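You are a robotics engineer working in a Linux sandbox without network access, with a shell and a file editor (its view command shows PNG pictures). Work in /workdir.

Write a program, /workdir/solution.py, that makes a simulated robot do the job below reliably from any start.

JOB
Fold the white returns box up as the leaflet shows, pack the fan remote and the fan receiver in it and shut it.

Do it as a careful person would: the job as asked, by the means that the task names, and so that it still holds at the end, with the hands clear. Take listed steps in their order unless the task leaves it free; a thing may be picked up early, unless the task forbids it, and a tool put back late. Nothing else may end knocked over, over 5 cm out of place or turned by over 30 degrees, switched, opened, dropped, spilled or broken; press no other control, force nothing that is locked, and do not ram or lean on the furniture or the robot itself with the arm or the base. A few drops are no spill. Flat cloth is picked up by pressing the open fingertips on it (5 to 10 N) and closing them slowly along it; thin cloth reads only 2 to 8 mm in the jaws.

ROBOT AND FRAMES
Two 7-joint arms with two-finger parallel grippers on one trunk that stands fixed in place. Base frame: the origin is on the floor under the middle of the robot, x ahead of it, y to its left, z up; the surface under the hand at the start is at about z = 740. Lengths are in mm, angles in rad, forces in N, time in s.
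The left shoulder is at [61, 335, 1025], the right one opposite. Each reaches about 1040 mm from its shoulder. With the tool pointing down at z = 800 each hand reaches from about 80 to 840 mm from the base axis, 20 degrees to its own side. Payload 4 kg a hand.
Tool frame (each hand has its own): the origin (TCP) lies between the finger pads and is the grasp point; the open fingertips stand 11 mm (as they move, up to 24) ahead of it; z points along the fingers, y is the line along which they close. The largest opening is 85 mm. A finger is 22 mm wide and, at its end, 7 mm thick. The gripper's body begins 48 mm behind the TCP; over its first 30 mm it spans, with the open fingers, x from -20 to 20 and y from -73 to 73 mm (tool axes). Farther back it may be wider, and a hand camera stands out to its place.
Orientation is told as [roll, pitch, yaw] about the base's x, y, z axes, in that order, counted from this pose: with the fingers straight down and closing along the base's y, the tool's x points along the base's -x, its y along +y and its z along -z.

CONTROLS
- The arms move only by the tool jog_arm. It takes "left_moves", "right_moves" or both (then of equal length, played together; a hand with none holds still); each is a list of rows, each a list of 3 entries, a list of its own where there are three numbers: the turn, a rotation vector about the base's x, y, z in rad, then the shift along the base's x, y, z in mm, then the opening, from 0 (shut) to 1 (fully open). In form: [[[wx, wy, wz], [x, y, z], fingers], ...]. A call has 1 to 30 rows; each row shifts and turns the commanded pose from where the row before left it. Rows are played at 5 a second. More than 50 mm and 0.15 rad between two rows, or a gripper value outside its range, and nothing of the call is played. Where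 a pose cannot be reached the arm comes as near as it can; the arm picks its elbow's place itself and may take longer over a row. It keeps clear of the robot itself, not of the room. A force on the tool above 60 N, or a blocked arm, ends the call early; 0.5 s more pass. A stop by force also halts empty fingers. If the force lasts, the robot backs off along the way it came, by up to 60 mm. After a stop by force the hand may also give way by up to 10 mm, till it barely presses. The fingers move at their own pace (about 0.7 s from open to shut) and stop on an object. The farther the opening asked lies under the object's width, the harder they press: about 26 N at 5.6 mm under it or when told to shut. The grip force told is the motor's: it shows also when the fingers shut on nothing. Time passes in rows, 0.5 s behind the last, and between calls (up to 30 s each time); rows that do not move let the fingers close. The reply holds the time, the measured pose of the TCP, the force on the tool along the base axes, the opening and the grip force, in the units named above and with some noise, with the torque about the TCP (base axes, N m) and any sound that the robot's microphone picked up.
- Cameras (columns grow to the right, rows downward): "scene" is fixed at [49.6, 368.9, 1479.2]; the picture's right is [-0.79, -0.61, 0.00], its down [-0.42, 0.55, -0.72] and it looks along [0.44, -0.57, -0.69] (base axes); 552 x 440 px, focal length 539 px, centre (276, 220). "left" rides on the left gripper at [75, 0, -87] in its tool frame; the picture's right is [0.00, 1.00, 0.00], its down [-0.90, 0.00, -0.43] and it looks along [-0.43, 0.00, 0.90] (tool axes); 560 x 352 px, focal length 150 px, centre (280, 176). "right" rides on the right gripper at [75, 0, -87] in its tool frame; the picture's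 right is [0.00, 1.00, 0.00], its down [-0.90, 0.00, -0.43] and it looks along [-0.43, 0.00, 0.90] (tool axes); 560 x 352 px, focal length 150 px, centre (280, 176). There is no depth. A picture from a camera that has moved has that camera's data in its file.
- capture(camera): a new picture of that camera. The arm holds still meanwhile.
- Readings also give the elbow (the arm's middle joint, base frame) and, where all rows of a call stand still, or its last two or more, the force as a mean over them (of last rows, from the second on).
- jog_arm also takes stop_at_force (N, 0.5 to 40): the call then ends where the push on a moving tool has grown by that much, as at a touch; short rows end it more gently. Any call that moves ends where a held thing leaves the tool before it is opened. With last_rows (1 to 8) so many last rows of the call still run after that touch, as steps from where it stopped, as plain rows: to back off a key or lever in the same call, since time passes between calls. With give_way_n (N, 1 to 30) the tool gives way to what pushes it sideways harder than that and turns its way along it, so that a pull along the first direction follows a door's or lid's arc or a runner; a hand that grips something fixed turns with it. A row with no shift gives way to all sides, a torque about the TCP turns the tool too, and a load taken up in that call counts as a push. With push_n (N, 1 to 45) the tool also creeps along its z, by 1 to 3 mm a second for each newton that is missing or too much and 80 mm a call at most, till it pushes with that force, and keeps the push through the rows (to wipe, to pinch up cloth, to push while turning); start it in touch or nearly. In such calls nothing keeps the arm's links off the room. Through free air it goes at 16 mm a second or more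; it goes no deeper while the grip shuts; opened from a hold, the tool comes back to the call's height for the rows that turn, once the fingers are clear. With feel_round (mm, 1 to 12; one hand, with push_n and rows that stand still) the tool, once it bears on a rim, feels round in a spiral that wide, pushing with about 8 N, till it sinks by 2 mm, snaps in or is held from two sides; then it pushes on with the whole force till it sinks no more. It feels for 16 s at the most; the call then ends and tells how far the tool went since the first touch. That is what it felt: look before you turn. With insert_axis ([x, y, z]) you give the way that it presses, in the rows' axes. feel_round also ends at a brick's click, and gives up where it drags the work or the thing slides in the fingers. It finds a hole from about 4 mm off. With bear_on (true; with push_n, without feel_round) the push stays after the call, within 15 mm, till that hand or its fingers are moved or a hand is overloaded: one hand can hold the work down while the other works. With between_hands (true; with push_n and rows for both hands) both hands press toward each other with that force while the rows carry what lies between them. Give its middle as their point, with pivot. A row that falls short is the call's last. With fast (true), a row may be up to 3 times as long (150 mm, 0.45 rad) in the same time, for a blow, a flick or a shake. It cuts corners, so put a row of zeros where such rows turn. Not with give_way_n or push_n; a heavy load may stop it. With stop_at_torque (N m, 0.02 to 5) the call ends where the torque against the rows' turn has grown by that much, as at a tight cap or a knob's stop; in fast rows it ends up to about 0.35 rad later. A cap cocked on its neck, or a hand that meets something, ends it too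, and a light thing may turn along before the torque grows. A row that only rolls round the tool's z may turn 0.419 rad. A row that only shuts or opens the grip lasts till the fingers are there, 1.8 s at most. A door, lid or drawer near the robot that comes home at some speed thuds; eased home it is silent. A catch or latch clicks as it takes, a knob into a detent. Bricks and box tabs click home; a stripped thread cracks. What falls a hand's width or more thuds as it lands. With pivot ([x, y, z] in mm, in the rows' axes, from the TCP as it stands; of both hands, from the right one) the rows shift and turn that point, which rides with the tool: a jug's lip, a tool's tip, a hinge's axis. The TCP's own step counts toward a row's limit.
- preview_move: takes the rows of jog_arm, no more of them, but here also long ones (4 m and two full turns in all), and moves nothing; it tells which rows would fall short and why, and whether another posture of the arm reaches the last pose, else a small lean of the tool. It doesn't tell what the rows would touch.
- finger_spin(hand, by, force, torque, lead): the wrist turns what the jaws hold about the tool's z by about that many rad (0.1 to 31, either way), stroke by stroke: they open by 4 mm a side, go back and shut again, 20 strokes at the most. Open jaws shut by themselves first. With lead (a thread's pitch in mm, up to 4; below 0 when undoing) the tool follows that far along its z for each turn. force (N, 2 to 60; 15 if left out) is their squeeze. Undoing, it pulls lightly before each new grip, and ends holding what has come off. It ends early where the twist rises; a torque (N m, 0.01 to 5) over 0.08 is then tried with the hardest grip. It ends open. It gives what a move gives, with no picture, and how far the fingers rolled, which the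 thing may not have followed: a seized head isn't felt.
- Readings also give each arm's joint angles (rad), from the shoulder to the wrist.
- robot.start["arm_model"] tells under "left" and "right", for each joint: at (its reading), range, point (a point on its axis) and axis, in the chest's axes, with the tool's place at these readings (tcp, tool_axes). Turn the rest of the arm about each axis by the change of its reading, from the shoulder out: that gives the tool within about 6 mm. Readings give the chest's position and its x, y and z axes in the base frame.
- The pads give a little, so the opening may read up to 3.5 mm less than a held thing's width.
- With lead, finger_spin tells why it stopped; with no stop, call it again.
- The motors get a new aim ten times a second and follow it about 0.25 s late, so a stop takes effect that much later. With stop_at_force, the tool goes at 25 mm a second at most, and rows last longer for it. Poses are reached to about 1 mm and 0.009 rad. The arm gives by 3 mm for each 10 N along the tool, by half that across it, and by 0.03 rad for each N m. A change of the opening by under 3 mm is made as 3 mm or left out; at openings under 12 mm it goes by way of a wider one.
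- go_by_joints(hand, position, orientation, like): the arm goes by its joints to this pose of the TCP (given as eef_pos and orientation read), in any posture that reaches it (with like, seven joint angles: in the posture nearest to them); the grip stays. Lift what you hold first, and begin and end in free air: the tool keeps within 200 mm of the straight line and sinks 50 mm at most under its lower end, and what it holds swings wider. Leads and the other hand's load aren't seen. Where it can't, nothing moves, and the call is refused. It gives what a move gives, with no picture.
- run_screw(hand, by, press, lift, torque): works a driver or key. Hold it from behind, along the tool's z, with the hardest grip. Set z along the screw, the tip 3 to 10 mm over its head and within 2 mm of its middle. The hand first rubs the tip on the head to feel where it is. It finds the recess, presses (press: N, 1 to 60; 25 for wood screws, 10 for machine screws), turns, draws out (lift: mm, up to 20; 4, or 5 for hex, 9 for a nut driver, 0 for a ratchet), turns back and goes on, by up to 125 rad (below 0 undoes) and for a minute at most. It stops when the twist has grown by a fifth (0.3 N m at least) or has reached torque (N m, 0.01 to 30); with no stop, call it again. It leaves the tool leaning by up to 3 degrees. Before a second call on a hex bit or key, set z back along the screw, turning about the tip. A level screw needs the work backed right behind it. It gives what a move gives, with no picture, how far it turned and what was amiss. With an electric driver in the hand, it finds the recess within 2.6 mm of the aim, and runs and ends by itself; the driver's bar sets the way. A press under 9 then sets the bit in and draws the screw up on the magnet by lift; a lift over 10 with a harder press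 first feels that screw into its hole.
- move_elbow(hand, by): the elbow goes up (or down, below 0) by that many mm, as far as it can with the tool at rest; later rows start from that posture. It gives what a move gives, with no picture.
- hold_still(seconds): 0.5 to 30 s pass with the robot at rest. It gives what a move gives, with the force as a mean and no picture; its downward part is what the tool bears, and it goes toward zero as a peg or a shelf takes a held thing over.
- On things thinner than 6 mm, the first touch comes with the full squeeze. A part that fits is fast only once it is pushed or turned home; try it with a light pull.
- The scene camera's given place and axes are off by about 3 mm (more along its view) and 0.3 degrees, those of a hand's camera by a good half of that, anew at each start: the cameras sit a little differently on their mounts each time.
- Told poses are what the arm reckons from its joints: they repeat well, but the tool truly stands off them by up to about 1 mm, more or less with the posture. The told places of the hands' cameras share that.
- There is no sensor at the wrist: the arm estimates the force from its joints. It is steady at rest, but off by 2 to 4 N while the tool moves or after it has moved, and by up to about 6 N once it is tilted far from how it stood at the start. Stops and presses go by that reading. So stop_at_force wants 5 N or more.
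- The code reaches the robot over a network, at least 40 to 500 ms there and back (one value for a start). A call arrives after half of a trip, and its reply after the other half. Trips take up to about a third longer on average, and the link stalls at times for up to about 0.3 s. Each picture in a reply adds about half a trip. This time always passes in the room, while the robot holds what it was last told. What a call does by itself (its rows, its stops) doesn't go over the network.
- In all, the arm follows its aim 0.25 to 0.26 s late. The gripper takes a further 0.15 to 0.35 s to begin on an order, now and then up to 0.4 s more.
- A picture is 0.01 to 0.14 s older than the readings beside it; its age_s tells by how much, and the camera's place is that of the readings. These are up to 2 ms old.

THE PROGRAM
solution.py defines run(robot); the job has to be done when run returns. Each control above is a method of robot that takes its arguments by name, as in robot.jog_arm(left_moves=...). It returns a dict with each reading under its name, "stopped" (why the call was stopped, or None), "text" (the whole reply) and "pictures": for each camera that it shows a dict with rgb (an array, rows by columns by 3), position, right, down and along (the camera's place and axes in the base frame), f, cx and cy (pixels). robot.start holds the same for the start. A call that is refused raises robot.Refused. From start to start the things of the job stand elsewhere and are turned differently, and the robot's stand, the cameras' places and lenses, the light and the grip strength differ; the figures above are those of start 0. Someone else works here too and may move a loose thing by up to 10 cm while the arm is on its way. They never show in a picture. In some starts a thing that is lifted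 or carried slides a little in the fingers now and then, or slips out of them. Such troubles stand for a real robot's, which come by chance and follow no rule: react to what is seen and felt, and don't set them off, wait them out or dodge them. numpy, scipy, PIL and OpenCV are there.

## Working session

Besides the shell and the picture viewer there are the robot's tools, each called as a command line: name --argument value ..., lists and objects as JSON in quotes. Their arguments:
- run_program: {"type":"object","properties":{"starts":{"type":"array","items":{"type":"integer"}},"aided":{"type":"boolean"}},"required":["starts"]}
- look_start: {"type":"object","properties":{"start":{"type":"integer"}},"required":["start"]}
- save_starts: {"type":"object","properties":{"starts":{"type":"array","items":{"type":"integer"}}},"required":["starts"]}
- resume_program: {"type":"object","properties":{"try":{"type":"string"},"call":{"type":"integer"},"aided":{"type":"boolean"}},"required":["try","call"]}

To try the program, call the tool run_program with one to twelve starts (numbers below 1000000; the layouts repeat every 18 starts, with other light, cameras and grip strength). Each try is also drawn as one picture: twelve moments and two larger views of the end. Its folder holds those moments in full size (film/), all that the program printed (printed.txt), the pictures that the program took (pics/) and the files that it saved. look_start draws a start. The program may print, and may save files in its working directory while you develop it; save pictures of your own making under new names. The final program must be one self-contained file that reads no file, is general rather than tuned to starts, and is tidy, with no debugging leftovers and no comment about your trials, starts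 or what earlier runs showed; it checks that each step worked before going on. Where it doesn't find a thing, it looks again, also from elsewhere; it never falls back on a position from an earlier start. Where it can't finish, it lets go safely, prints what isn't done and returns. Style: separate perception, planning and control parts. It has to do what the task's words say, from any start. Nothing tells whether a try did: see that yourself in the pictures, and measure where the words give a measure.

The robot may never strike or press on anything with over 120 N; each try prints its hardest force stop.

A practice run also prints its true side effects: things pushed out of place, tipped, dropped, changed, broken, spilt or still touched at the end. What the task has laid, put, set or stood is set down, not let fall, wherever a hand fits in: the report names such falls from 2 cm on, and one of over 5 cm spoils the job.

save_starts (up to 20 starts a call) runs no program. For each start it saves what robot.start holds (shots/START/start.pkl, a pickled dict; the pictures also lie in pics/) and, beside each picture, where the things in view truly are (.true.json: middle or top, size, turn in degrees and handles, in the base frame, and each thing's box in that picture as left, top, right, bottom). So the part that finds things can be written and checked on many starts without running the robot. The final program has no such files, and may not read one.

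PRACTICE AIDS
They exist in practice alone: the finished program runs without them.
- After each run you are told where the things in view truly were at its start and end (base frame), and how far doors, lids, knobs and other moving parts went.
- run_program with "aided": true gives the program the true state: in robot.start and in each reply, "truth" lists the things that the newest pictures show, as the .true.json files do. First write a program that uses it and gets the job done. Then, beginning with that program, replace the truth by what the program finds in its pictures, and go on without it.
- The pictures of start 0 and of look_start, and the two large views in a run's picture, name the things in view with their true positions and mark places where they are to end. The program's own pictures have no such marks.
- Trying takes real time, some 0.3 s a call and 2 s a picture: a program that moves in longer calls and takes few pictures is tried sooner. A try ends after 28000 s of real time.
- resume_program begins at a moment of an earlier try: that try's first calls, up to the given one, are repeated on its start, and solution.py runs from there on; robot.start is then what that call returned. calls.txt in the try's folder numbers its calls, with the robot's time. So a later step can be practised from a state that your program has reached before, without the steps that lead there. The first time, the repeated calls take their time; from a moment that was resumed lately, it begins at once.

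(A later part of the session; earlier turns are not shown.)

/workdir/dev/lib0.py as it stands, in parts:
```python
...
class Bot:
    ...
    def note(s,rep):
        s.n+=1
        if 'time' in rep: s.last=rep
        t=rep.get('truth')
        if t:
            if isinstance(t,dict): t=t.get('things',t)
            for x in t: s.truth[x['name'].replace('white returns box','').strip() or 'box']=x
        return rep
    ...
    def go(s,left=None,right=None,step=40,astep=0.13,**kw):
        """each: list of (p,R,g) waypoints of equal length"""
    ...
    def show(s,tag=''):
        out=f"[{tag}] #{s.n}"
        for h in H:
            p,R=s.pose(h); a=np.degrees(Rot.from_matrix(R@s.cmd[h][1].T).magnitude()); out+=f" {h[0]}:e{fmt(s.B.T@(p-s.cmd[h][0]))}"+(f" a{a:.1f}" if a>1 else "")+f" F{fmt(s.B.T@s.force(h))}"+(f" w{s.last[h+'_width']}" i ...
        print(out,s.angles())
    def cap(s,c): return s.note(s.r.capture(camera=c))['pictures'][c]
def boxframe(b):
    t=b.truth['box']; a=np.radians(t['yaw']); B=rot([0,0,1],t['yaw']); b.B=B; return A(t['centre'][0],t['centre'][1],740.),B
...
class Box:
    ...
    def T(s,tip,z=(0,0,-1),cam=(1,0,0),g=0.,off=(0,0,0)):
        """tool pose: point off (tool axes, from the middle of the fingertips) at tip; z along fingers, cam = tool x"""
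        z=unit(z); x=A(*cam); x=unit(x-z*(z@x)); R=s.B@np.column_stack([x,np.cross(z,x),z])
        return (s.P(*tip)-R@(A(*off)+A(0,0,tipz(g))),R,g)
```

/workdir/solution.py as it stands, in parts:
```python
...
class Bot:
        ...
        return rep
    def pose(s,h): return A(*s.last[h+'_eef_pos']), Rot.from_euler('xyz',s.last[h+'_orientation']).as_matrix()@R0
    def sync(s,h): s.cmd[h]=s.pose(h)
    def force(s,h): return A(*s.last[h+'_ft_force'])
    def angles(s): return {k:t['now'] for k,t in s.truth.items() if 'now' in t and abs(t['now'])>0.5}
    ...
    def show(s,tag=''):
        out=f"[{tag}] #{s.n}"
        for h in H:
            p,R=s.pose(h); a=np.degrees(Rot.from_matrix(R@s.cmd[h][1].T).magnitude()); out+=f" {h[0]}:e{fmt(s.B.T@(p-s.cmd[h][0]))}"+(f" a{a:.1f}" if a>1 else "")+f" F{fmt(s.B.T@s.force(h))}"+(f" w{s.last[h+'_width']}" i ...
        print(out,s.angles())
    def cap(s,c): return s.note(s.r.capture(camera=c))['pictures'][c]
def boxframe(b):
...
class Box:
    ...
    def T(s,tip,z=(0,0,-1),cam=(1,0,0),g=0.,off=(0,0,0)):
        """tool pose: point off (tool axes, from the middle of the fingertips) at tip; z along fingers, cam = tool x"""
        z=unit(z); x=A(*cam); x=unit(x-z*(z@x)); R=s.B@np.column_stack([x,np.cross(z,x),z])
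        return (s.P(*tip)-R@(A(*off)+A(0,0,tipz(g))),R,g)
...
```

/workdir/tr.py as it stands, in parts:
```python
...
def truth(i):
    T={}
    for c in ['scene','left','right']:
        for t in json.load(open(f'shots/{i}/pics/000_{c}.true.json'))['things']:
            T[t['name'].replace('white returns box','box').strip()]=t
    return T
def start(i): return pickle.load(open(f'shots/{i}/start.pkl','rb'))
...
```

resume_program --try "runs/007_start13" --call 10 --aided true

```text
start 13: the program ran to its end; ended at 77 s after 40 calls; force stops 0; side effects: returns box is still touched; picture: runs/008_start13/film.png
truly, at the start (base frame, mm): white returns box middle [430.0, -179.0, 741.0], turned -171.0 degrees; fan remote middle [478.0, 55.0, 748.0], turned -88.0 degrees; white returns box inside top [431.0, -181.0, 743.0], turned -171.0 degrees; fan receiver middle [676.0, 151.0, 749.0], turned -62.0 degrees; white returns box left back ear middle [558.0, -262.0, 741.0], turned to 0.0 degrees (shut 90.0, open 0.0); white returns box left lid wing middle [564.0, -365.0, 741.0], turned to 0.0 degrees (shut 90.0, open 0.0); white returns box back wall middle [447.0, -281.0, 741.0], turned to -0.0 degrees (shut 90.0, open 0.0); white returns box lid middle [462.0, -378.0, 741.0], turned to 0.0 degrees (shut 90.0, open 0.0); white returns box left side middle [542.0, -161.0, 741.0], turned to -0.0 degrees (shut 90.0, open 0.0); box leaflet middle [775.0, -159.0, 873.0], turned -105.0 degrees; white returns box lid flap middle [477.0, -470.0, 741.0], turned to 0.0 degrees (shut 90.0, open 0.0); white returns box right lid wing middle [362.0, -397.0, 741.0], turned to 0.0 degrees (shut 90.0, open 0.0); white returns box right back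 ear middle [335.0, -298.0, 741.0], turned to 0.0 degrees (shut 90.0, open 0.0); white returns box left front ear middle [526.0, -60.0, 741.0], turned to -0.0 degrees (shut 90.0, open 0.0); white returns box inner wall middle [405.0, -19.0, 741.0], turned to -0.0 degrees (shut 90.0, open 0.0); white returns box right side middle [319.0, -197.0, 741.0], turned to -0.0 degrees (shut 90.0, open 0.0)
truly, at the end (base frame, mm): white returns box middle [449.0, -179.0, 741.0], turned -171.0 degrees; fan remote middle [478.0, 55.0, 748.0], turned -88.0 degrees; white returns box inside top [449.0, -181.0, 743.0], turned -171.0 degrees; fan receiver middle [676.0, 151.0, 749.0], turned -62.0 degrees; white returns box left side middle [561.0, -162.0, 742.0], turned to 0.0 degrees (shut 90.0, open 0.0); white returns box back wall middle [465.0, -281.0, 741.0], turned to 0.0 degrees (shut 90.0, open 0.0); white returns box right side middle [338.0, -197.0, 750.0], turned to 17.5 degrees (shut 90.0, open 0.0); white returns box front wall middle [433.0, -77.0, 742.0], turned to 0.0 degrees (shut 90.0, open 0.0); white returns box left back ear middle [576.0, -263.0, 742.0], turned to 0.1 degrees (shut 90.0, open 0.0); white returns box wall top middle [429.0, -48.0, 742.0], turned to -0.0 degrees (shut 90.0, open 0.0); white returns box left front ear middle [545.0, -61.0, 742.0], turned to 0.1 degrees (shut 90.0, open 0.0); white returns box right front ear middle [323.0, -95.0, 749.0], turned to 0.0 degrees (shut 90.0, open 0.0); white returns box right back ear middle [354.0, -298.0, 749.0], turned to 0.0 degrees (shut 90.0, open 0.0); white returns box inner wall middle [424.0, -19.0, 742.0], turned to -0.0 degrees (shut 90.0, open 0.0); white returns box lid middle [480.0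, -378.0, 742.0], turned to -0.0 degrees (shut 90.0, open 0.0); white returns box left lid wing middle [582.0, -366.0, 742.0], turned to 0.0 degrees (shut 90.0, open 0.0)
truly, parts that move: white returns box left back ear turns from 90 (shut) to 0 (open) degrees: 0 at the start, 0 to 0.1 on the way, 0.1 at the end; white returns box left lid wing turns from 90 (shut) to 0 (open) degrees: 0 at the start, 0 to 0 on the way, 0 at the end; white returns box back wall turns from 90 (shut) to 0 (open) degrees: -0 at the start, -0 to -0 on the way, 0 at the end; white returns box lid turns from 90 (shut) to 0 (open) degrees: 0 at the start, 0 to 0 on the way, -0 at the end; white returns box left side turns from 90 (shut) to 0 (open) degrees: -0 at the start, -0 to -0 on the way, 0 at the end; white returns box lid flap turns from 90 (shut) to 0 (open) degrees: 0 at the start, 0 to 0 on the way, 0 at the end; white returns box right lid wing turns from 90 (shut) to 0 (open) degrees: 0 at the start, 0 to 0 on the way, 0 at the end; white returns box right back ear turns from 90 (shut) to 0 (open) degrees: 0 at the start, 0 to 0 on the way, 0 at the end
[down] #2 l:e(0.0 0.0 0.0) F(-1.7 -5.1 24.4) r:e(0.1 0.1 0.6) F(-2.6 0.5 2.3) {'right side': 2.8}
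[in8] #3 l:e(0.0 0.1 0.0) F(-2.1 -4.9 24.3) r:e(6.8 0.7 0.6) F(11.9 -1.8 7.2) {'right side': 2.8}
[arc10] #5 l:e(-0.9 0.7 0.1) F(-3.8 -3.5 23.4) r:e(5.6 1.7 -1.6) F(10.5 3.1 -1.6) {'right side': 6.6}
[arc20] #7 l:e(-1.1 0.6 0.1) F(-4.0 -3.5 22.7) r:e(0.7 1.5 -5.0) a13.9 F(11.5 2.4 -2.3) {'right side': 8.7}
[arc30] #9 l:e(-1.1 0.6 0.1) F(-4.2 -3.6 22.6) r:e(-0.5 1.5 -10.5) a23.9 F(11.4 2.5 -2.2) {'right side': 8.7}
[arc45] #11 l:e(-3.1 0.8 0.1) F(-5.8 -3.0 21.5) r:e(0.8 1.0 -10.4) a24.2 F(16.7 0.8 -1.7) {'right side': 20.8}
[arc60] #13 l:e(-4.0 0.8 0.2) F(-6.6 -3.1 21.8) r:e(2.0 0.7 -9.2) a24.1 F(19.5 0.5 5.2) {'right side': 33.2}
[push60] #15 l:e(-4.1 0.9 0.2) F(-6.5 -2.9 21.8) r:e(3.8 0.8 -9.0) a24.7 F(18.2 -0.7 4.1) {'right side': 29.8}
[released] #17 l:e(-4.2 0.9 0.2) F(-6.3 -3.3 22.3) r:e(-7.1 0.5 -9.2) a23.1 F(-0.8 1.3 -1.1) {'right side': 14.1}
[push90] #20 l:e(-5.3 1.0 0.1) F(-8.1 -2.4 19.8) r:e(11.6 1.0 -6.9) a24.8 F(21.6 -0.3 12.5) {'right side': 41.0}
[released] #22 l:e(-5.3 1.0 0.1) F(-7.5 -2.9 20.3) r:e(-0.0 1.0 -10.3) a23.1 F(-1.8 1.2 -1.4) {'right side': 17.5}
[push110] #25 l:e(-4.6 0.8 0.1) F(-7.1 -2.6 21.5) r:e(12.6 0.6 -8.6) a23.2 F(1.7 -0.9 -0.9) {'right side': 17.5}
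[released] #27 l:e(-4.4 0.9 0.1) F(-6.9 -2.8 21.2) r:e(12.6 0.7 -8.1) a23.1 F(-2.7 2.1 -2.0) {'right side': 17.5}
[push130] #30 l:e(-4.2 0.9 0.1) F(-6.4 -2.7 21.3) r:e(25.4 0.5 -2.1) a23.2 F(1.6 1.3 1.3) {'right side': 17.5}
[released] #32 l:e(-4.1 1.0 0.1) F(-6.5 -2.6 21.1) r:e(25.3 0.8 -1.3) a23.1 F(-0.9 0.1 -0.1) {'right side': 17.5}
[push150] #35 l:e(-4.1 1.2 -0.1) F(-6.1 -2.9 21.3) r:e(34.8 1.4 8.3) a23.2 F(1.5 0.9 1.3) {'right side': 17.5}
[released] #37 l:e(-3.9 1.1 -0.1) F(-6.0 -2.9 21.3) r:e(35.2 1.6 8.5) a23.1 F(-2.0 -0.1 -0.5) {'right side': 17.5}
[later] #40 l:e(-3.3 1.1 0.1) F(-5.4 -2.9 21.4) r:e(34.9 0.9 8.6) a23.2 F(0.6 1.0 1.9) {'right side': 17.5}
```

```bash
cd /workdir; cat > dev/kin.py <<'E'
import numpy as np
from scipy.spatial.transform import Rotation as Rot
def rodr(a,t):
    K=np.array([[0,-a[2],a[1]],[a[2],0,-a[0]],[-a[1],a[0],0]]); return np.eye(3)+np.sin(t)*K+(1-np.cos(t))*K@K
class Kin:
    def __init__(s,start,h):
        m=start['arm_model'][h]; c=np.array(start['chest position']); C=np.array(start['chest axes']).T
        s.at=np.array(m['at']); s.lo,s.hi=np.array(m['range']).T
        s.pt=np.array(m['point'])@C.T+c; s.ax=np.array(m['axis'])@C.T; s.ax/=np.linalg.norm(s.ax,axis=1)[:,None]
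        s.tcp=C@m['tcp']+c; s.R=C@np.array(m['tool_axes']).T
    def fk(s,q):
        R=np.eye(3); t=np.zeros(3); P=[];X=[]
        for i in range(7):
            P.append(R@s.pt[i]+t); X.append(R@s.ax[i])
            Q=rodr(s.ax[i],q[i]-s.at[i]); t=t+R@(s.pt[i]-Q@s.pt[i]); R=R@Q
        return R@s.tcp+t,R@s.R,np.array(P),np.array(X)
E
python3 - <<'E'
import sys; sys.path.insert(0,'dev')
from kin import *; from tr import *
np.set_printoptions(precision=3,suppress=True)
s=start(0)
for h in ('left','right'):
    k=Kin(s,h)
    p,R,P,X=k.fk(np.zeros(7)); print(h,p,R,P,X,sep='\n')
    for i in range(0,18,3):
        t=start(i); p,R,P,X=k.fk(np.array(t[h+'_joint angles'])); 
        S,E,W=P[1],P[3],P[5]; n=(W-S)/np.linalg.norm(W-S); e=E-S-n*(n@(E-S)); up=np.array([0,0,1])-n*n[2]
        print(p-t[h+'_eef_pos'],P[3]-t[h+'_elbow'],t[h+'_joint angles'],np.degrees(np.arctan2(n@np.cross(up,e),up@e)))
E
```

```text
left
[  59.984  328.599 2069.354]
[[-1. -0. -0.]
 [ 0. -1.  0.]
 [-0.  0.  1.]]
[[  60.032  329.976  896.3  ]
 [  60.086  335.31  1024.7  ]
 [  60.084  341.688 1235.051]
 [  60.005  335.323 1445.439]
 [  60.06   328.987 1653.963]
 [  60.049  328.787 1759.853]
 [  60.009  328.63  1927.254]]
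[[ 0.  0. -1.]
 [ 0.  1.  0.]
 [ 0. -0.  1.]
 [ 0.  1. -0.]
 [-0.  0.  1.]
 [ 0.  1. -0.]
 [-0.  0.  1.]]
[ 0.19   0.069 -0.77 ] [ 0.248  0.332 -0.081] [0.103, 0.592, -0.579, 1.267, 0.318, 1.37, 2.478] -21.031972935004834
[-0.312 -0.831  0.204] [ 0.404 -0.268  0.132] [0.585, 0.717, -0.056, 0.726, 0.037, 1.698, 2.52] -3.8445272497538125
[-0.086  0.396 -0.345] [-0.495  0.479  0.076] [0.127, 0.37, -0.541, 1.461, 0.192, 1.363, 2.464] -13.766507873277732
[ 0.493 -0.091  0.631] [-0.337  0.505  0.192] [0.417, 0.656, -0.297, 0.897, 0.18, 1.607, 2.494] -13.101464274945508
[-0.182  0.462 -0.641] [-0.455  0.826 -0.021] [-0.286, 0.6, -0.991, 1.447, 0.503, 1.365, 2.414] -33.66905757873956
[ 0.429  0.113 -0.087] [-0.395 -0.34   0.333] [-0.016, 0.335, -0.648, 1.517, 0.204, 1.358, 2.492] -14.854810384274039
right
[  59.729 -328.76  2069.316]
[[-1. -0. -0.]
 [ 0. -1.  0.]
 [-0.  0.  1.]]
[[  59.768 -330.024  896.3  ]
 [  59.742 -335.415 1024.7  ]
 [  59.722 -341.838 1235.121]
 [  59.758 -335.443 1445.499]
 [  59.748 -329.035 1653.973]
 [  59.785 -328.894 1759.816]
 [  59.731 -328.727 1927.216]]
[[ 0.  0.  1.]
 [ 0.  1.  0.]
 [ 0. -0. -1.]
 [ 0.  1. -0.]
 [ 0. -0. -1.]
 [ 0.  1. -0.]
 [ 0. -0. -1.]]
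[ 0.035  0.132 -0.203] [-0.15  -0.471  0.301] [-0.702, 0.571, -1.325, 1.587, 0.559, 1.424, 2.471] 40.661893051500535
[ 0.056  0.095 -0.441] [-0.2   -0.122 -0.713] [-0.288, 0.374, 0.452, 1.403, -0.162, 1.401, -2.4] -11.02161723962012
[-0.542 -0.175  0.001] [ 0.028  0.189 -0.   ] [-0.532, 0.557, -1.246, 1.405, 0.525, 1.545, 2.464] 39.71556112179615
[-0.176  0.436 -0.465] [-0.106  0.158 -0.521] [-0.204, 0.529, 0.518, 1.407, -0.264, 1.276, -2.402] -15.962403633293118
[-0.245  0.297  0.211] [-0.384 -0.093  0.3  ] [-0.274, 0.553, -0.85, 1.553, 0.429, 1.234, 2.494] 27.123123189434974
[-0.491  0.316 -0.09 ] [-0.305 -0.088 -0.457] [0.508, 0.475, 0.89, 1.566, -0.38, 1.283, -2.705] -24.670242552135832
```

```bash
cd /workdir; cat > dev/e4.py <<'E'
def run(robot):
    b=Bot(robot); X=Box(*boxframe(b)); print(b.last['left_joint angles'],b.last['right_joint angles'])
    zl=(0,np.sin(np.radians(10)),-np.cos(np.radians(10)))
    hold=lambda z,u=-30: X.T((u,0,z),zl,(0,-1,0),off=(11,0,0))
    F=lambda u,z,v=0,t=0: X.T((u,v,z),(-np.sin(np.radians(t)),0,-np.cos(np.radians(t))),off=(-11,0,0))
    b.go(right=F(150,150))
    b.go(left=hold(120))
    b.go(left=hold(12),right=F(146,10))
    b.go(left=hold(-15),step=5); b.show('hold')
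    pre=11
    for k in range(2):
        b.go(right=[F(146,25),F(146,-1)],left=hold(-15),step=5)
        b.go(right=F(140-pre,-1),left=hold(-15,-27),step=3); b.show(f'in{pre}')
        if k==0:
            b.go(right=[F(86.5+53.3*np.cos(r)-pre,53*np.sin(r)) for r in np.radians([5,10,15,20,23])],step=3); b.cap('scene'); b.show(f'arc {b.truth["box"]["centre"]}')
            b.go(right=F(150,25),left=hold(-15));b.cap('scene'); b.show(f'released')
    for a,t,pre in ((10,5,9),(20,20,7),(30,30,6),(45,30,5),(60,30,4)):
        r=np.radians(a); b.go(right=F(86.5+53.3*np.cos(r)-pre,53*np.sin(r)-pre*0.3-2,t=t),step=3,astep=0.05);  b.cap('scene'); b.show(f'arc{a}')
    for a in (60,90,110,130,150):
        arc=lambda a: F(86.5+40*np.cos(np.radians(a))+1.5*np.sin(np.radians(a)),1.5+40*np.sin(np.radians(a))-1.5*np.cos(np.radians(a)),t=35)
        b.go(right=[arc(x) for x in range(40,a+1,10)],step=8); b.cap('scene'); b.show(f'push{a}')
        b.go(right=[arc(x) for x in range(a,30,-10)]+[F(150,20,t=35)],step=15); b.cap('scene'); b.show('released')
    b.note(robot.hold_still(seconds=15)); b.cap('scene'); b.show('later')
E
cat dev/lib0.py dev/e4.py > solution.py
```

```text
(no output)
```

run_program --starts '[16]' --aided true

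```text
start 16: the program ran to its end; ended at 74 s after 44 calls; force stops 0; side effects: returns box is still touched; picture: runs/009_start16/film.png
truly, at the start (base frame, mm): white returns box middle [421.0, -76.0, 741.0], turned 164.0 degrees; fan remote middle [515.0, 131.0, 748.0], turned -104.0 degrees; white returns box inside top [421.0, -77.0, 743.0], turned 164.0 degrees; fan receiver middle [423.0, 253.0, 749.0], turned 15.0 degrees; white returns box left side middle [530.0, -108.0, 741.0], turned to -0.0 degrees (shut 90.0, open 0.0); white returns box back wall middle [392.0, -175.0, 741.0], turned to -0.0 degrees (shut 90.0, open 0.0); white returns box front wall middle [450.0, 23.0, 741.0], turned to -0.0 degrees (shut 90.0, open 0.0); white returns box left back ear middle [501.0, -206.0, 741.0], turned to 0.0 degrees (shut 90.0, open 0.0); white returns box left front ear middle [559.0, -9.0, 741.0], turned to -0.0 degrees (shut 90.0, open 0.0); white returns box wall top middle [459.0, 52.0, 741.0], turned to -0.0 degrees (shut 90.0, open 0.0); white returns box right side middle [313.0, -44.0, 741.0], turned to -0.0 degrees (shut 90.0, open 0.0); white returns box inner wall middle [467.0, 80.0, 741.0], turned to -0.0 degrees (shut 90.0, open 0.0); white returns box right back ear middle [284.0, -142.0, 741.0], turned to 0.0 degrees (shut 90.0, open 0.0); white returns box right front ear middle [342.0, 54.0, 741.0], turned to -0.0 degrees (shut 90.0, open 0.0); white returns box lid middle [365.0, -269.0, 741.0], turned to -0.0 degrees (shut 90.0, open 0.0); white returns box left lid wing middle [462.0, -301.0, 741.0], turned to 0.0 degrees (shut 90.0, open 0.0)
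truly, at the end (base frame, mm): white returns box middle [431.0, -78.0, 742.0], turned 164.0 degrees; fan remote middle [515.0, 131.0, 748.0], turned -104.0 degrees; white returns box inside top [431.0, -80.0, 743.0], turned 164.0 degrees; fan receiver middle [423.0, 253.0, 749.0], turned 15.0 degrees; white returns box front wall middle [459.0, 21.0, 742.0], turned to 0.0 degrees (shut 90.0, open 0.0); white returns box wall top middle [467.0, 50.0, 742.0], turned to -0.0 degrees (shut 90.0, open 0.0); white returns box right side middle [322.0, -48.0, 742.0], turned to 0.9 degrees (shut 90.0, open 0.0); white returns box inner wall middle [475.0, 78.0, 742.0], turned to -0.0 degrees (shut 90.0, open 0.0); white returns box left front ear middle [568.0, -10.0, 742.0], turned to 0.0 degrees (shut 90.0, open 0.0); white returns box left side middle [540.0, -109.0, 742.0], turned to 0.0 degrees (shut 90.0, open 0.0); white returns box right back ear middle [295.0, -146.0, 742.0], turned to -0.0 degrees (shut 90.0, open 0.0); white returns box right front ear middle [350.0, 51.0, 742.0], turned to 0.0 degrees (shut 90.0, open 0.0); white returns box back wall middle [403.0, -178.0, 742.0], turned to -0.0 degrees (shut 90.0, open 0.0); white returns box left back ear middle [512.0, -208.0, 742.0], turned to 0.0 degrees (shut 90.0, open 0.0); white returns box right lid wing middle [278.0, -248.0, 741.0], turned to 0.0 degrees (shut 90.0, open 0.0); white returns box lid middle [377.0, -272.0, 741.0], turned to 0.0 degrees (shut 90.0, open 0.0)
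truly, parts that move: white returns box left side turns from 90 (shut) to 0 (open) degrees: -0 at the start, -0 to -0 on the way, 0 at the end; white returns box back wall turns from 90 (shut) to 0 (open) degrees: -0 at the start, -0 to -0 on the way, -0 at the end; white returns box front wall turns from 90 (shut) to 0 (open) degrees: -0 at the start, -0 to -0 on the way, 0 at the end; white returns box left back ear turns from 90 (shut) to 0 (open) degrees: 0 at the start, 0 to 0 on the way, 0 at the end; white returns box left front ear turns from 90 (shut) to 0 (open) degrees: -0 at the start, -0 to -0 on the way, 0 at the end; white returns box wall top turns from 90 (shut) to 0 (open) degrees: -0 at the start, -0 to -0 on the way, -0 at the end; white returns box right side turns from 90 (shut) to 0 (open) degrees: -0 at the start, -0 to 0.9 on the way, 0.9 at the end; white returns box inner wall turns from 90 (shut) to 0 (open) degrees: -0 at the start, -0 to -0 on the way, -0 at the end
[-0.569, 0.614, -0.946, 1.489, 0.508, 1.297, 2.714] [0.291, 0.4, -0.398, 1.372, 0.154, 1.401, 2.452]
[hold] #4 l:e(6.0 -72.3 17.2) a18.0 F(0.7 1.9 5.1) r:e(-0.3 0.1 -0.1) F(-0.3 -1.8 -0.7) {}
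[in11] #6 l:e(5.7 -71.1 17.1) a18.0 F(-1.4 0.1 3.6) r:e(-0.3 0.3 0.8) F(3.8 0.3 -0.2) {}
[arc [431.0, -78.0, 742.0]] #8 l:e(6.0 -71.0 17.1) a18.0 F(-1.1 0.1 3.7) r:e(-0.4 -0.1 0.9) F(-0.4 -0.8 -0.2) {'right side': 0.9}
[released] #10 l:e(7.8 -70.9 17.2) a18.0 F(1.4 0.5 4.0) r:e(-0.6 -0.2 0.8) F(-1.3 0.3 0.0) {'right side': 0.9}
[in11] #12 l:e(5.6 -71.1 17.3) a18.1 F(-0.8 -0.6 3.8) r:e(-0.6 0.2 0.7) F(0.7 -0.2 -0.6) {'right side': 0.9}
[arc10] #14 l:e(6.5 -71.2 17.2) a18.0 F(-0.3 -0.1 4.2) r:e(0.2 0.3 0.9) F(1.2 -0.7 -1.4) {'right side': 0.9}
[arc20] #16 l:e(6.5 -71.2 17.1) a18.0 F(-0.1 0.1 4.3) r:e(-0.3 0.5 0.9) F(-1.1 0.3 0.0) {'right side': 0.9}
[arc30] #18 l:e(6.5 -71.1 17.1) a18.0 F(0.0 0.2 4.2) r:e(-0.7 0.9 0.2) F(-0.3 0.0 -0.3) {'right side': 0.9}
[arc45] #20 l:e(6.5 -71.1 17.1) a18.0 F(-0.0 0.1 4.2) r:e(-0.5 0.7 1.0) F(-1.6 -0.1 -0.9) {'right side': 0.9}
[arc60] #22 l:e(6.5 -71.1 17.1) a18.0 F(-0.1 0.1 4.2) r:e(0.2 0.2 0.3) F(-0.7 0.6 -1.0) {'right side': 0.9}
[push60] #24 l:e(6.5 -71.1 17.1) a18.0 F(-0.0 0.1 4.2) r:e(-0.1 0.4 0.6) F(-2.3 -0.2 -0.8) {'right side': 0.9}
[released] #26 l:e(6.5 -71.1 17.1) a18.0 F(0.0 0.0 4.2) r:e(0.4 0.8 0.6) F(-1.7 0.4 -0.5) {'right side': 0.9}
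[push90] #28 l:e(6.5 -71.1 17.1) a18.1 F(0.1 -0.1 4.2) r:e(-0.4 1.2 1.0) F(-0.3 1.2 0.2) {'right side': 0.9}
[released] #30 l:e(6.5 -71.1 17.1) a18.0 F(0.1 0.0 4.3) r:e(-0.2 1.3 0.3) F(-2.1 2.2 0.1) {'right side': 0.9}
[push110] #32 l:e(6.5 -71.1 17.1) a18.1 F(0.2 0.1 4.2) r:e(-0.3 1.6 0.9) F(-1.4 1.5 0.4) {'right side': 0.9}
[released] #34 l:e(6.5 -71.1 17.1) a18.0 F(0.0 0.0 4.2) r:e(-0.0 1.6 0.2) F(-3.7 0.2 0.1) {'right side': 0.9}
[push130] #36 l:e(6.5 -71.1 17.1) a18.1 F(0.1 -0.2 4.2) r:e(0.1 2.1 0.9) F(-2.1 1.4 0.6) {'right side': 0.9}
[released] #38 l:e(6.5 -71.1 17.1) a18.0 F(0.1 -0.1 4.3) r:e(0.2 2.0 0.9) F(-2.6 -0.2 1.3) {'right side': 0.9}
[push150] #40 l:e(6.5 -71.1 17.1) a18.1 F(-0.0 -0.2 4.3) r:e(-0.3 2.7 0.9) F(0.0 0.6 1.2) {'right side': 0.9}
[released] #42 l:e(6.5 -71.1 17.1) a18.0 F(0.0 -0.1 4.2) r:e(0.3 2.4 0.3) F(-1.0 0.6 0.3) {'right side': 0.9}
[later] #44 l:e(6.5 -71.1 17.1) a18.1 F(0.2 -0.1 4.2) r:e(-0.2 2.4 0.6) F(-0.9 0.6 0.4) {'right side': 0.9}
```

```bash
cd /workdir; cat > dev/lib0.py <<'E'
import numpy as np, pickle
from scipy.spatial.transform import Rotation as Rot
from PIL import Image
R0=np.diag([-1.,1.,-1.])
H=('left','right')
def A(*x): return np.array(x,float)
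def unit(v): v=np.asarray(v,float); return v/np.linalg.norm(v)
def rodr(a,t):
    K=np.array([[0,-a[2],a[1]],[a[2],0,-a[0]],[-a[1],a[0],0]]); return np.eye(3)+np.sin(t)*K+(1-np.cos(t))*K@K
def rot(axis,deg): return rodr(unit(axis),np.radians(deg))
def rv(R): return Rot.from_matrix(R).as_rotvec()
def cs(d): return np.cos(np.radians(d))
def sn(d): return np.sin(np.radians(d))
def fmt(v,n=1): return '('+' '.join(f'{x:.{n}f}' for x in v)+')'
class Kin:
    def __init__(s,start,h):
        m=start['arm_model'][h]; c=np.array(start['chest position']); C=np.array(start['chest axes']).T
        s.at=np.array(m['at']); s.lo,s.hi=np.array(m['range']).T
        s.pt=np.array(m['point'])@C.T+c; s.ax=np.array(m['axis'])@C.T; s.ax/=np.linalg.norm(s.ax,axis=1)[:,None]
        s.tcp=C@m['tcp']+c; s.R=C@np.array(m['tool_axes']).T
    def fk(s,q):
        R=np.eye(3); t=np.zeros(3); P=[];X=[]
        for i in range(7):
            P.append(R@s.pt[i]+t); X.append(R@s.ax[i])
            Q=rodr(s.ax[i],q[i]-s.at[i]); t=t+R@(s.pt[i]-Q@s.pt[i]); R=R@Q
        return R@s.tcp+t,R@s.R,np.array(P),np.array(X)
    def ik(s,p,R,q3=0.):
        """elbow-up posture with the third joint at q3"""
        w=p-R[:,2]*309.5-s.pt[1]; q=A(np.arctan2(w[1],w[0])*s.ax[0][2],0.5,q3,1.5,0,1.1,0)
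        _,Q,_,X=s.fk(q); q[6]=np.arctan2(X[6]@np.cross(Q[:,0],R[:,0]),Q[:,0]@R[:,0])
        free=[0,1,3,4,5,6]
        for _ in range(40):
            t,Q,P,X=s.fk(q); e=np.r_[(p-t)/300,rv(R@Q.T)]
            if np.abs(e).max()<1e-4: break
            J=np.vstack([np.cross(X,t-P).T/300,X.T])[:,free]
            d=J.T@np.linalg.solve(J@J.T+1e-3*np.eye(6),e); q[free]+=d*min(1,0.5/np.abs(d).max())
        q=(q+np.pi)%(2*np.pi)-np.pi
        return q,(min((q-s.lo).min(),(s.hi-q).min()) if np.abs(e).max()<1e-2 else -9)
class Bot:
    def __init__(s,robot):
        s.r=robot; s.cmd={}; s.g={}; s.truth={}; s.B=np.eye(3); s.n=-1; s.log=[]
        s.note(robot.start)
        if 'time' not in robot.start: s.note(robot.hold_still(seconds=0.5))
        m=robot.start if 'arm_model' in robot.start and 'time' in robot.start else MODEL
        s.kin={h:Kin(m,h) for h in H}
        for h in H: s.sync(h); s.g[h]=min(1,s.last[h+'_width']/85)
    def note(s,rep):
        s.n+=1
        if 'time' in rep: s.last=rep
        for x in rep.get('truth') or []: s.truth[x['name'].replace('white returns box','').strip() or 'box']=x
        for l in rep['text'].split('\n'):
            if any(k in l.lower() for k in ('sound','click','heard','short','thud','crack')): print('  >',l[:200])
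        return rep
    def pose(s,h): return A(*s.last[h+'_eef_pos']), Rot.from_euler('xyz',s.last[h+'_orientation']).as_matrix()@R0
    def q(s,h): return A(*s.last[h+'_joint angles'])
    def sync(s,h): s.cmd[h]=s.pose(h)
    def force(s,h): return A(*s.last[h+'_ft_force'])
    def angles(s): return ' '.join(f"{''.join(w[0] for w in k.split()).upper() if k not in ('lid',) else 'LID'}={t['now']:.1f}" for k,t in sorted(s.truth.items()) if 'now' in t and abs(t['now'])>0.5)
    def turnpath(s,h,pose):
        p,R,g=pose; p0,Q=s.cmd[h]; q,m=s.kin[h].ik(p,R); q0=s.q(h)
        if m<0.05: print('IK margin',h,m,fmt(q,2))
        ax=np.cross(Q[:,2],R[:,2]); sw=ax/max(1e-9,np.linalg.norm(ax))*np.arccos(np.clip(Q[:,2]@R[:,2],-1,1))
        D=(Rot.from_rotvec(sw).as_matrix()@Q).T@R; tw=np.arctan2(D[1,0],D[0,0])
        k=s.kin[h]; want=(q[6]-q0[6])*np.sign(k.ax[6]@k.R[:,2]); tw+=2*np.pi*np.round((want-tw)/(2*np.pi))
        return [(p0+(p-p0)*t,Rot.from_rotvec(sw*t).as_matrix()@Q@rodr(A(0,0,1),tw*t),g) for t in np.linspace(0,1,5)[1:]]
    def travel(s,**to): return s.go(**{h:s.turnpath(h,p) for h,p in to.items()},astep=0.145)
    def go(s,left=None,right=None,step=40,astep=0.13,**kw):
        W={h:w for h,w in (('left',left),('right',right)) if w is not None}
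        W={h:([w] if isinstance(w,tuple) else w) for h,w in W.items()}
        rows={h:[] for h in W}; cur={h:s.cmd[h]+(s.g[h],) for h in W}; ends={h:[] for h in W}
        for i in range(max(map(len,W.values()))):
            n=1; seg={}
            for h in W:
                p,R,g=W[h][min(i,len(W[h])-1)]
                p=cur[h][0] if p is None else p; R=cur[h][1] if R is None else R; g=cur[h][2] if g is None else g
                w=rv(R@cur[h][1].T); d=p-cur[h][0]
                n=max(n,int(np.ceil(np.linalg.norm(d)/step)),int(np.ceil(np.linalg.norm(w)/astep))); seg[h]=(w,d,g,cur[h]); cur[h]=(p,R,g)
            for h in W:
                w,d,g,c=seg[h]
                for k in range(1,n+1):
                    rows[h].append([(w/n).tolist(),(d/n).tolist(),float(g)])
                    ends[h].append((c[0]+d*k/n,Rot.from_rotvec(w*k/n).as_matrix()@c[1],g))
        N=len(next(iter(rows.values())))
        for a in range(0,N,30):
            rep=s.note(s.r.jog_arm(**{h+'_moves':rows[h][a:a+30] for h in W},**kw))
            for h in W:
                e=ends[h][min(a+29,N-1)]; s.cmd[h]=e[:2]; s.g[h]=e[2]
            if rep['stopped']:
                print('STOP',rep['stopped'])
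                for h in W: s.sync(h)
                break
        for h in W:
            p,R=s.pose(h)
            if np.linalg.norm(rv(R@s.cmd[h][1].T))>0.09 or np.linalg.norm(p-s.cmd[h][0])>30: s.show('OFF'); print(fmt(s.q(h),2),rep['text'][-500:]); raise SystemExit
        return rep
    def show(s,tag=''):
        out=f"[{tag}] #{s.n}"
        for h in H:
            p,R=s.pose(h); a=np.degrees(np.linalg.norm(rv(R@s.cmd[h][1].T)))
            out+=f" {h[0]}:e{fmt(s.B.T@(p-s.cmd[h][0]),0)}"+(f" a{a:.1f}" if a>1 else "")+f" F{fmt(s.B.T@s.force(h))}"+(f" w{s.last[h+'_width']}" if s.last[h+'_width']>0.5 else "")
        print(out,s.angles())
    def cap(s,c): return s.note(s.r.capture(camera=c))['pictures'][c]
def boxframe(b):
    t=b.truth['box']; B=rot([0,0,1],t['yaw']); b.B=B; return A(t['centre'][0],t['centre'][1],740.),B
def tipz(g): return 11+np.sqrt(57.5**2-(g*85/2-5.7)**2)-44
class Box:
    def __init__(s,o,B): s.o=o; s.B=B
    def P(s,u,v,z): return s.o+s.B@A(u,v,z)
    def T(s,tip,z=(0,0,-1),cam=(1,0,0),g=0.,off=(0,0,0)):
        """tool pose: point off (tool axes, from the middle of the fingertips) at tip; z along fingers, cam = tool x"""
        z=unit(z); x=A(*cam); x=unit(x-z*(z@x)); R=s.B@np.column_stack([x,np.cross(z,x),z])
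        return (s.P(*tip)-R@(A(*off)+A(0,0,tipz(g))),R,g)
E
python3 - <<'E' >> dev/lib0.py
from tr import *
s=start(0); print('MODEL=',{k:s[k] for k in ('arm_model','chest position','chest axes')})
E
python3 - <<'E'
s=open('dev/e4.py').read()
s=s.replace("    b.go(right=F(150,150))\n    b.go(left=hold(120))\n","    b.travel(right=F(150,150))\n    b.travel(left=hold(150))\n    print(b.last['left_joint angles'],b.last['right_joint angles'])\n")
s=s.replace("zl=(0,np.sin(np.radians(10)),-np.cos(np.radians(10)))","zl=(sn(12),0,-cs(12))").replace("zl,(0,-1,0)","zl,(-1,0,0)")
open('dev/e4.py','w').write(s)
E
cat dev/lib0.py dev/e4.py > solution.py
```

```text
(no output)
```

run_program --starts '[16]' --aided true

```text
start 16: the program ran to its end; ended at 75 s after 44 calls; force stops 0; side effects: returns box is still touched; picture: runs/010_start16/film.png
truly, at the start (base frame, mm): white returns box middle [421.0, -76.0, 741.0], turned 164.0 degrees; fan remote middle [515.0, 131.0, 748.0], turned -104.0 degrees; white returns box inside top [421.0, -77.0, 743.0], turned 164.0 degrees; fan receiver middle [423.0, 253.0, 749.0], turned 15.0 degrees; white returns box left side middle [530.0, -108.0, 741.0], turned to -0.0 degrees (shut 90.0, open 0.0); white returns box back wall middle [392.0, -175.0, 741.0], turned to -0.0 degrees (shut 90.0, open 0.0); white returns box front wall middle [450.0, 23.0, 741.0], turned to -0.0 degrees (shut 90.0, open 0.0); white returns box left back ear middle [501.0, -206.0, 741.0], turned to 0.0 degrees (shut 90.0, open 0.0); white returns box left front ear middle [559.0, -9.0, 741.0], turned to -0.0 degrees (shut 90.0, open 0.0); white returns box wall top middle [459.0, 52.0, 741.0], turned to -0.0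 degrees (shut 90.0, open 0.0); white returns box right side middle [313.0, -44.0, 741.0], turned to -0.0 degrees (shut 90.0, open 0.0); white returns box inner wall middle [467.0, 80.0, 741.0], turned to -0.0 degrees (shut 90.0, open 0.0); white returns box right back ear middle [284.0, -142.0, 741.0], turned to 0.0 degrees (shut 90.0, open 0.0); white returns box right front ear middle [342.0, 54.0, 741.0], turned to -0.0 degrees (shut 90.0, open 0.0); white returns box lid middle [365.0, -269.0, 741.0], turned to -0.0 degrees (shut 90.0, open 0.0); white returns box left lid wing middle [462.0, -301.0, 741.0], turned to 0.0 degrees (shut 90.0, open 0.0)
truly, at the end (base frame, mm): white returns box middle [426.0, -79.0, 741.0], turned 163.0 degrees; fan remote middle [515.0, 131.0, 748.0], turned -104.0 degrees; white returns box inside top [425.0, -81.0, 743.0], turned 163.0 degrees; fan receiver middle [423.0, 253.0, 749.0], turned 15.0 degrees; white returns box right side middle [334.0, -52.0, 767.0], turned to 70.6 degrees (shut 90.0, open 0.0); white returns box left side middle [534.0, -112.0, 742.0], turned to 0.0 degrees (shut 90.0, open 0.0); white returns box front wall middle [456.0, 20.0, 742.0], turned to 0.0 degrees (shut 90.0, open 0.0); white returns box back wall middle [396.0, -178.0, 741.0], turned to 0.0 degrees (shut 90.0, open 0.0); white returns box right back ear middle [305.0, -150.0, 766.0], turned to -0.7 degrees (shut 90.0, open 0.0); white returns box right front ear middle [364.0, 47.0, 766.0], turned to -0.7 degrees (shut 90.0, open 0.0); white returns box wall top middle [464.0, 48.0, 742.0], turned to -0.0 degrees (shut 90.0, open 0.0); white returns box left front ear middle [564.0, -14.0, 742.0], turned to 0.0 degrees (shut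 90.0, open 0.0); white returns box left back ear middle [504.0, -210.0, 742.0], turned to 0.0 degrees (shut 90.0, open 0.0); white returns box inner wall middle [473.0, 76.0, 742.0], turned to -0.0 degrees (shut 90.0, open 0.0); white returns box lid middle [368.0, -272.0, 742.0], turned to -0.0 degrees (shut 90.0, open 0.0); white returns box right lid wing middle [269.0, -245.0, 742.0], turned to -0.0 degrees (shut 90.0, open 0.0)
truly, parts that move: white returns box left side turns from 90 (shut) to 0 (open) degrees: -0 at the start, -0 to -0 on the way, 0 at the end; white returns box back wall turns from 90 (shut) to 0 (open) degrees: -0 at the start, -0 to -0 on the way, 0 at the end; white returns box front wall turns from 90 (shut) to 0 (open) degrees: -0 at the start, -0 to -0 on the way, 0 at the end; white returns box left back ear turns from 90 (shut) to 0 (open) degrees: 0 at the start, 0 to 0 on the way, 0 at the end; white returns box left front ear turns from 90 (shut) to 0 (open) degrees: -0 at the start, -0 to -0 on the way, 0 at the end; white returns box wall top turns from 90 (shut) to 0 (open) degrees: -0 at the start, -0 to -0 on the way, -0 at the end; white returns box right side turns from 90 (shut) to 0 (open) degrees: -0 at the start, -0 to 137.9 on the way, 70.6 at the end; white returns box inner wall turns from 90 (shut) to 0 (open) degrees: -0 at the start, -0 to -0 on the way, -0 at the end
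[-0.569, 0.614, -0.946, 1.489, 0.508, 1.297, 2.714] [0.291, 0.4, -0.398, 1.372, 0.154, 1.401, 2.452]
[0.695, 0.862, -0.171, 0.979, 0.026, 1.489, -0.543] [0.63, 0.335, -0.428, 1.962, 0.18, 0.883, 1.71]
[hold] #4 l:e(-1 -1 17) F(7.9 -4.7 28.2) r:e(0 -0 -0) F(0.7 -2.2 -0.5) 
[in11] #6 l:e(-6 0 17) a1.4 F(-1.2 -1.7 23.8) r:e(7 0 1) F(13.8 0.7 3.6) 
[arc [425.0, -79.0, 741.0]] #8 l:e(-7 1 17) a1.5 F(-2.9 -0.9 23.1) r:e(-0 -0 0) F(0.8 0.1 -0.9) RS=2.9
[released] #10 l:e(-5 1 17) a1.1 F(1.4 -2.0 25.1) r:e(0 0 1) F(0.9 -0.0 -0.5) RS=2.9
[in11] #12 l:e(-7 1 17) a1.5 F(-2.6 -2.2 23.4) r:e(5 -0 1) F(10.6 -0.5 -0.3) RS=2.8
[arc10] #14 l:e(-8 1 17) a1.5 F(-2.7 -2.3 23.5) r:e(3 -0 0) F(6.6 -0.1 -0.5) RS=7.8
[arc20] #16 l:e(-8 1 17) a1.5 F(-2.6 -2.2 23.4) r:e(1 -0 -0) F(2.1 -0.0 -2.3) RS=17.5
[arc30] #18 l:e(-8 1 17) a1.5 F(-2.6 -2.0 23.8) r:e(0 -0 0) F(2.0 0.4 -3.0) RS=27.8
[arc45] #20 l:e(-8 1 17) a1.5 F(-2.7 -2.0 23.6) r:e(1 -0 0) F(2.5 0.6 -2.9) RS=42.7
[arc60] #22 l:e(-8 1 17) a1.5 F(-2.8 -1.9 23.5) r:e(1 0 0) F(3.1 -1.2 -2.9) RS=56.5
[push60] #24 l:e(-8 1 17) a1.4 F(-2.6 -2.2 23.4) r:e(0 1 0) F(3.0 0.1 -2.0) RS=54.0
[released] #26 l:e(-8 1 17) a1.4 F(-2.6 -2.2 23.5) r:e(0 1 0) F(0.2 1.1 -0.5) RS=27.2
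[push90] #28 l:e(-8 1 17) a1.5 F(-3.7 -2.0 22.8) r:e(4 0 11) F(8.2 4.7 25.1) RS=78.2
[released] #30 l:e(-8 1 17) a1.4 F(-3.2 -2.0 23.5) r:e(0 1 0) F(-1.4 1.9 1.0) RS=29.2
[push110] #32 l:e(-8 1 17) a1.5 F(-3.4 -1.8 23.1) r:e(1 1 2) F(1.9 1.2 1.2) RS=98.7
[released] #34 l:e(-8 1 17) a1.4 F(-3.3 -2.1 23.3) r:e(0 1 0) F(-1.3 0.8 0.4) RS=48.5
[push130] #36 l:e(-8 1 17) a1.4 F(-3.2 -2.0 23.4) r:e(0 1 2) F(0.3 0.7 2.8) RS=120.3
[released] #38 l:e(-8 1 17) a1.4 F(-3.2 -1.8 23.4) r:e(0 2 1) F(-1.7 0.8 -1.1) RS=60.6
[push150] #40 l:e(-8 1 17) a1.5 F(-3.4 -1.9 23.2) r:e(1 2 4) F(2.3 0.2 9.9) RBE=-5.5 RFE=-5.6 RS=137.9
[released] #42 l:e(-8 1 17) a1.4 F(-3.1 -2.0 23.4) r:e(-0 2 1) F(-1.6 -0.2 0.7) RBE=-0.8 RFE=-0.7 RS=70.6
[later] #44 l:e(-8 1 17) a1.4 F(-2.7 -1.8 23.5) r:e(0 2 1) F(-1.3 -0.5 0.3) RBE=-0.7 RFE=-0.7 RS=70.6
```

```bash
cd /workdir; cat > dev/e5.py <<'E'
import time
def run(robot):
    t0=time.time()
    b=Bot(robot); b.cap('scene'); X=Box(*boxframe(b)); print('t',time.time()-t0)
    F=lambda u,z,v=0,t=0: X.T((u,v,z),(-sn(t),0,-cs(t)),off=(-11,0,0))
    def arc(a):
        t=10 if a<150 else 2
        return F(86.5+42*cs(a)+1.5*sn(a),1.5+42*sn(a)-1.5*cs(a),t=t)
    for a,w in ((150,0),(150,10),(170,0),(185,0)):
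        b.go(right=[arc(x) for x in list(range(60,a,15))+[a]],step=15)
        if w: b.note(robot.hold_still(seconds=w))
        b.cap('scene'); b.show(f'push{a} {w}')
        b.go(right=[arc(x) for x in range(a,59,-15)],step=20); b.cap('scene'); b.show(f'released {time.time()-t0:.0f} {b.last["time"]}')
    s=b.truth['right side']['now']
    def ear(a,r=42):
        up=A(cs(s),0,sn(s)); n=A(-sn(s),0,cs(s)); d=A(0,cs(a),0)+n*sn(a); m=A(0,-sn(a),0)+n*cs(a)
        return X.T(A(86.5,73.2,1.5)+up*30+d*r-m*13,(0,0,-1),(1,0,0))
    b.go(right=[F(130,40,t=0),ear(-15)])
    for a in (90,130,160):
        b.go(right=[ear(x) for x in list(range(0,a,15))+[a]],step=15); b.cap('scene'); b.show(f'ear{a}')
        b.go(right=[ear(x) for x in range(a,10,-20)],step=20); b.cap('scene'); b.show(f'released {time.time()-t0:.0f} {b.last["time"]}')
E
cat dev/lib0.py dev/e5.py > solution.py
```

```text
(no output)
```

resume_program --try "runs/010_start16" --call 42 --aided true

```text
start 16: the program ran to its end; ended at 108 s after 31 calls; force stops 0; side effects: returns box is still touched; picture: runs/011_start16/film.png
truly, at the start (base frame, mm): white returns box middle [421.0, -76.0, 741.0], turned 164.0 degrees; fan remote middle [515.0, 131.0, 748.0], turned -104.0 degrees; white returns box inside top [421.0, -77.0, 743.0], turned 164.0 degrees; fan receiver middle [423.0, 253.0, 749.0], turned 15.0 degrees; white returns box left side middle [530.0, -108.0, 741.0], turned to -0.0 degrees (shut 90.0, open 0.0); white returns box back wall middle [392.0, -175.0, 741.0], turned to -0.0 degrees (shut 90.0, open 0.0); white returns box front wall middle [450.0, 23.0, 741.0], turned to -0.0 degrees (shut 90.0, open 0.0); white returns box left back ear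 middle [501.0, -206.0, 741.0], turned to 0.0 degrees (shut 90.0, open 0.0); white returns box left front ear middle [559.0, -9.0, 741.0], turned to -0.0 degrees (shut 90.0, open 0.0); white returns box wall top middle [459.0, 52.0, 741.0], turned to -0.0 degrees (shut 90.0, open 0.0); white returns box right side middle [313.0, -44.0, 741.0], turned to -0.0 degrees (shut 90.0, open 0.0); white returns box inner wall middle [467.0, 80.0, 741.0], turned to -0.0 degrees (shut 90.0, open 0.0); white returns box right back ear middle [284.0, -142.0, 741.0], turned to 0.0 degrees (shut 90.0, open 0.0); white returns box right front ear middle [342.0, 54.0, 741.0], turned to -0.0 degrees (shut 90.0, open 0.0); white returns box lid middle [365.0, -269.0, 741.0], turned to -0.0 degrees (shut 90.0, open 0.0); white returns box left lid wing middle [462.0, -301.0, 741.0], turned to 0.0 degrees (shut 90.0, open 0.0)
truly, at the end (base frame, mm): white returns box middle [440.0, -71.0, 741.0], turned 166.0 degrees; fan remote middle [517.0, 134.0, 748.0], turned -104.0 degrees; white returns box inside top [439.0, -72.0, 743.0], turned 166.0 degrees; fan receiver middle [423.0, 253.0, 749.0], turned 15.0 degrees; white returns box right back ear middle [363.0, -128.0, 772.0], turned to 87.9 degrees (shut 90.0, open 0.0); white returns box right lid wing middle [291.0, -244.0, 742.0], turned to 0.2 degrees (shut 90.0, open 0.0); white returns box back wall middle [415.0, -171.0, 741.0], turned to 0.0 degrees (shut 90.0, open 0.0); white returns box left side middle [550.0, -98.0, 742.0], turned to 0.0 degrees (shut 90.0, open 0.0); white returns box right side middle [352.0, -49.0, 768.0], turned to 82.5 degrees (shut 90.0, open 0.0); white returns box front wall middle [465.0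, 30.0, 742.0], turned to 0.7 degrees (shut 90.0, open 0.0); white returns box lid middle [391.0, -266.0, 742.0], turned to -0.0 degrees (shut 90.0, open 0.0); white returns box left back ear middle [525.0, -197.0, 742.0], turned to 0.0 degrees (shut 90.0, open 0.0); white returns box wall top middle [472.0, 59.0, 742.0], turned to -0.0 degrees (shut 90.0, open 0.0); white returns box left front ear middle [574.0, 2.0, 742.0], turned to 1.3 degrees (shut 90.0, open 0.0); white returns box right front ear middle [358.0, 49.0, 765.0], turned to -38.5 degrees (shut 90.0, open 0.0); white returns box inner wall middle [479.0, 87.0, 742.0], turned to -0.0 degrees (shut 90.0, open 0.0)
truly, parts that move: white returns box left side turns from 90 (shut) to 0 (open) degrees: -0 at the start, -0 to -0 on the way, 0 at the end; white returns box back wall turns from 90 (shut) to 0 (open) degrees: -0 at the start, -5.3 to -0 on the way, 0 at the end; white returns box front wall turns from 90 (shut) to 0 (open) degrees: -0 at the start, -0 to 1.5 on the way, 0.7 at the end; white returns box left back ear turns from 90 (shut) to 0 (open) degrees: 0 at the start, 0 to 0 on the way, 0 at the end; white returns box left front ear turns from 90 (shut) to 0 (open) degrees: -0 at the start, -0 to 1.3 on the way, 1.3 at the end; white returns box wall top turns from 90 (shut) to 0 (open) degrees: -0 at the start, -0 to -0 on the way, -0 at the end; white returns box right side turns from 90 (shut) to 0 (open) degrees: -0 at the start, -0 to 162 on the way, 82.5 at the end; white returns box inner wall turns from 90 (shut) to 0 (open) degrees: -0 at the start, -0 to -0 on the way, -0 at the end
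t 1.0616323947906494
[push150 0] #3 l:e(0 0 0) F(-3.3 -1.9 22.8) r:e(3 -1 4) F(9.4 1.1 8.9) RBE=-15.9 RFE=-15.9 RS=142.8
[released 24 64.6] #5 l:e(0 0 0) F(-3.0 -2.0 23.5) r:e(0 0 -0) F(-0.6 -0.7 1.2) RBE=-4.9 RFE=-4.9 RS=76.6
[push150 10] #8 l:e(-0 0 0) F(-3.2 -1.8 23.3) r:e(2 -0 2) F(5.9 1.5 5.6) RBE=-25.3 RFE=-25.3 RS=145.3
[released 87 79.8] #10 l:e(-0 0 0) F(-3.0 -2.0 23.7) r:e(-0 -0 0) F(0.5 0.5 0.5) RBE=-11.3 RFE=-11.3 RS=86.5
[push170 0] #12 l:e(-0 0 0) F(-3.8 -1.4 23.0) r:e(4 -0 10) F(10.3 3.3 19.8) RBE=-55.1 RFE=-55.1 RS=155.3
[released 113 85.1] #14 l:e(0 0 0) F(-2.3 -1.3 23.6) r:e(0 0 0) F(0.2 -1.3 0.6) RBE=-33.3 RFE=-33.3 RS=89.3
[push185 0] #16 l:e(-0 0 0) F(-5.6 -0.7 23.5) r:e(3 -0 15) a1.4 F(10.7 6.6 33.3) RBE=-78.9 RFE=-78.9 RS=162.0
[released 141 90.7] #18 l:e(0 0 0) F(-3.3 -1.0 23.7) r:e(0 1 -0) F(-0.3 -0.2 -0.3) RBE=-38.9 RFE=-38.9 RS=92.3
[ear90] #21 l:e(-6 -9 2) a1.4 F(-8.4 -11.9 27.8) r:e(8 13 1) a1.8 F(14.4 20.8 12.6) BW=-5.3 FW=1.5 LFE=1.3 LID=4.0 RBE=37.4 RFE=-38.7 RS=99.3
[released 175 96.6] #23 l:e(-3 -5 -0) F(-7.2 -7.9 25.6) r:e(-0 -1 0) F(0.5 -1.4 1.1) FW=0.7 LFE=1.3 RBE=5.6 RFE=-38.7 RS=92.9
[ear130] #25 l:e(-3 -5 -0) F(-6.7 -7.4 25.6) r:e(0 -1 -1) F(-0.3 1.7 -0.2) FW=0.7 LFE=1.3 RBE=133.9 RFE=-38.7 RS=84.5
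[released 204 102.1] #27 l:e(-3 -4 -0) F(-6.7 -7.4 25.5) r:e(0 -1 1) F(-1.1 0.2 -0.7) FW=0.7 LFE=1.3 RBE=71.4 RFE=-38.7 RS=82.5
[ear160] #29 l:e(-3 -4 -0) F(-6.6 -6.8 25.4) r:e(0 -1 -1) F(-1.7 1.2 -0.1) FW=0.7 LFE=1.3 RBE=169.6 RFE=-38.6 RS=82.5
[released 230 107.9] #31 l:e(-3 -4 -0) F(-6.3 -6.7 25.6) r:e(0 -0 0) F(-0.5 0.2 0.3) FW=0.7 LFE=1.3 RBE=87.9 RFE=-38.5 RS=82.5
```

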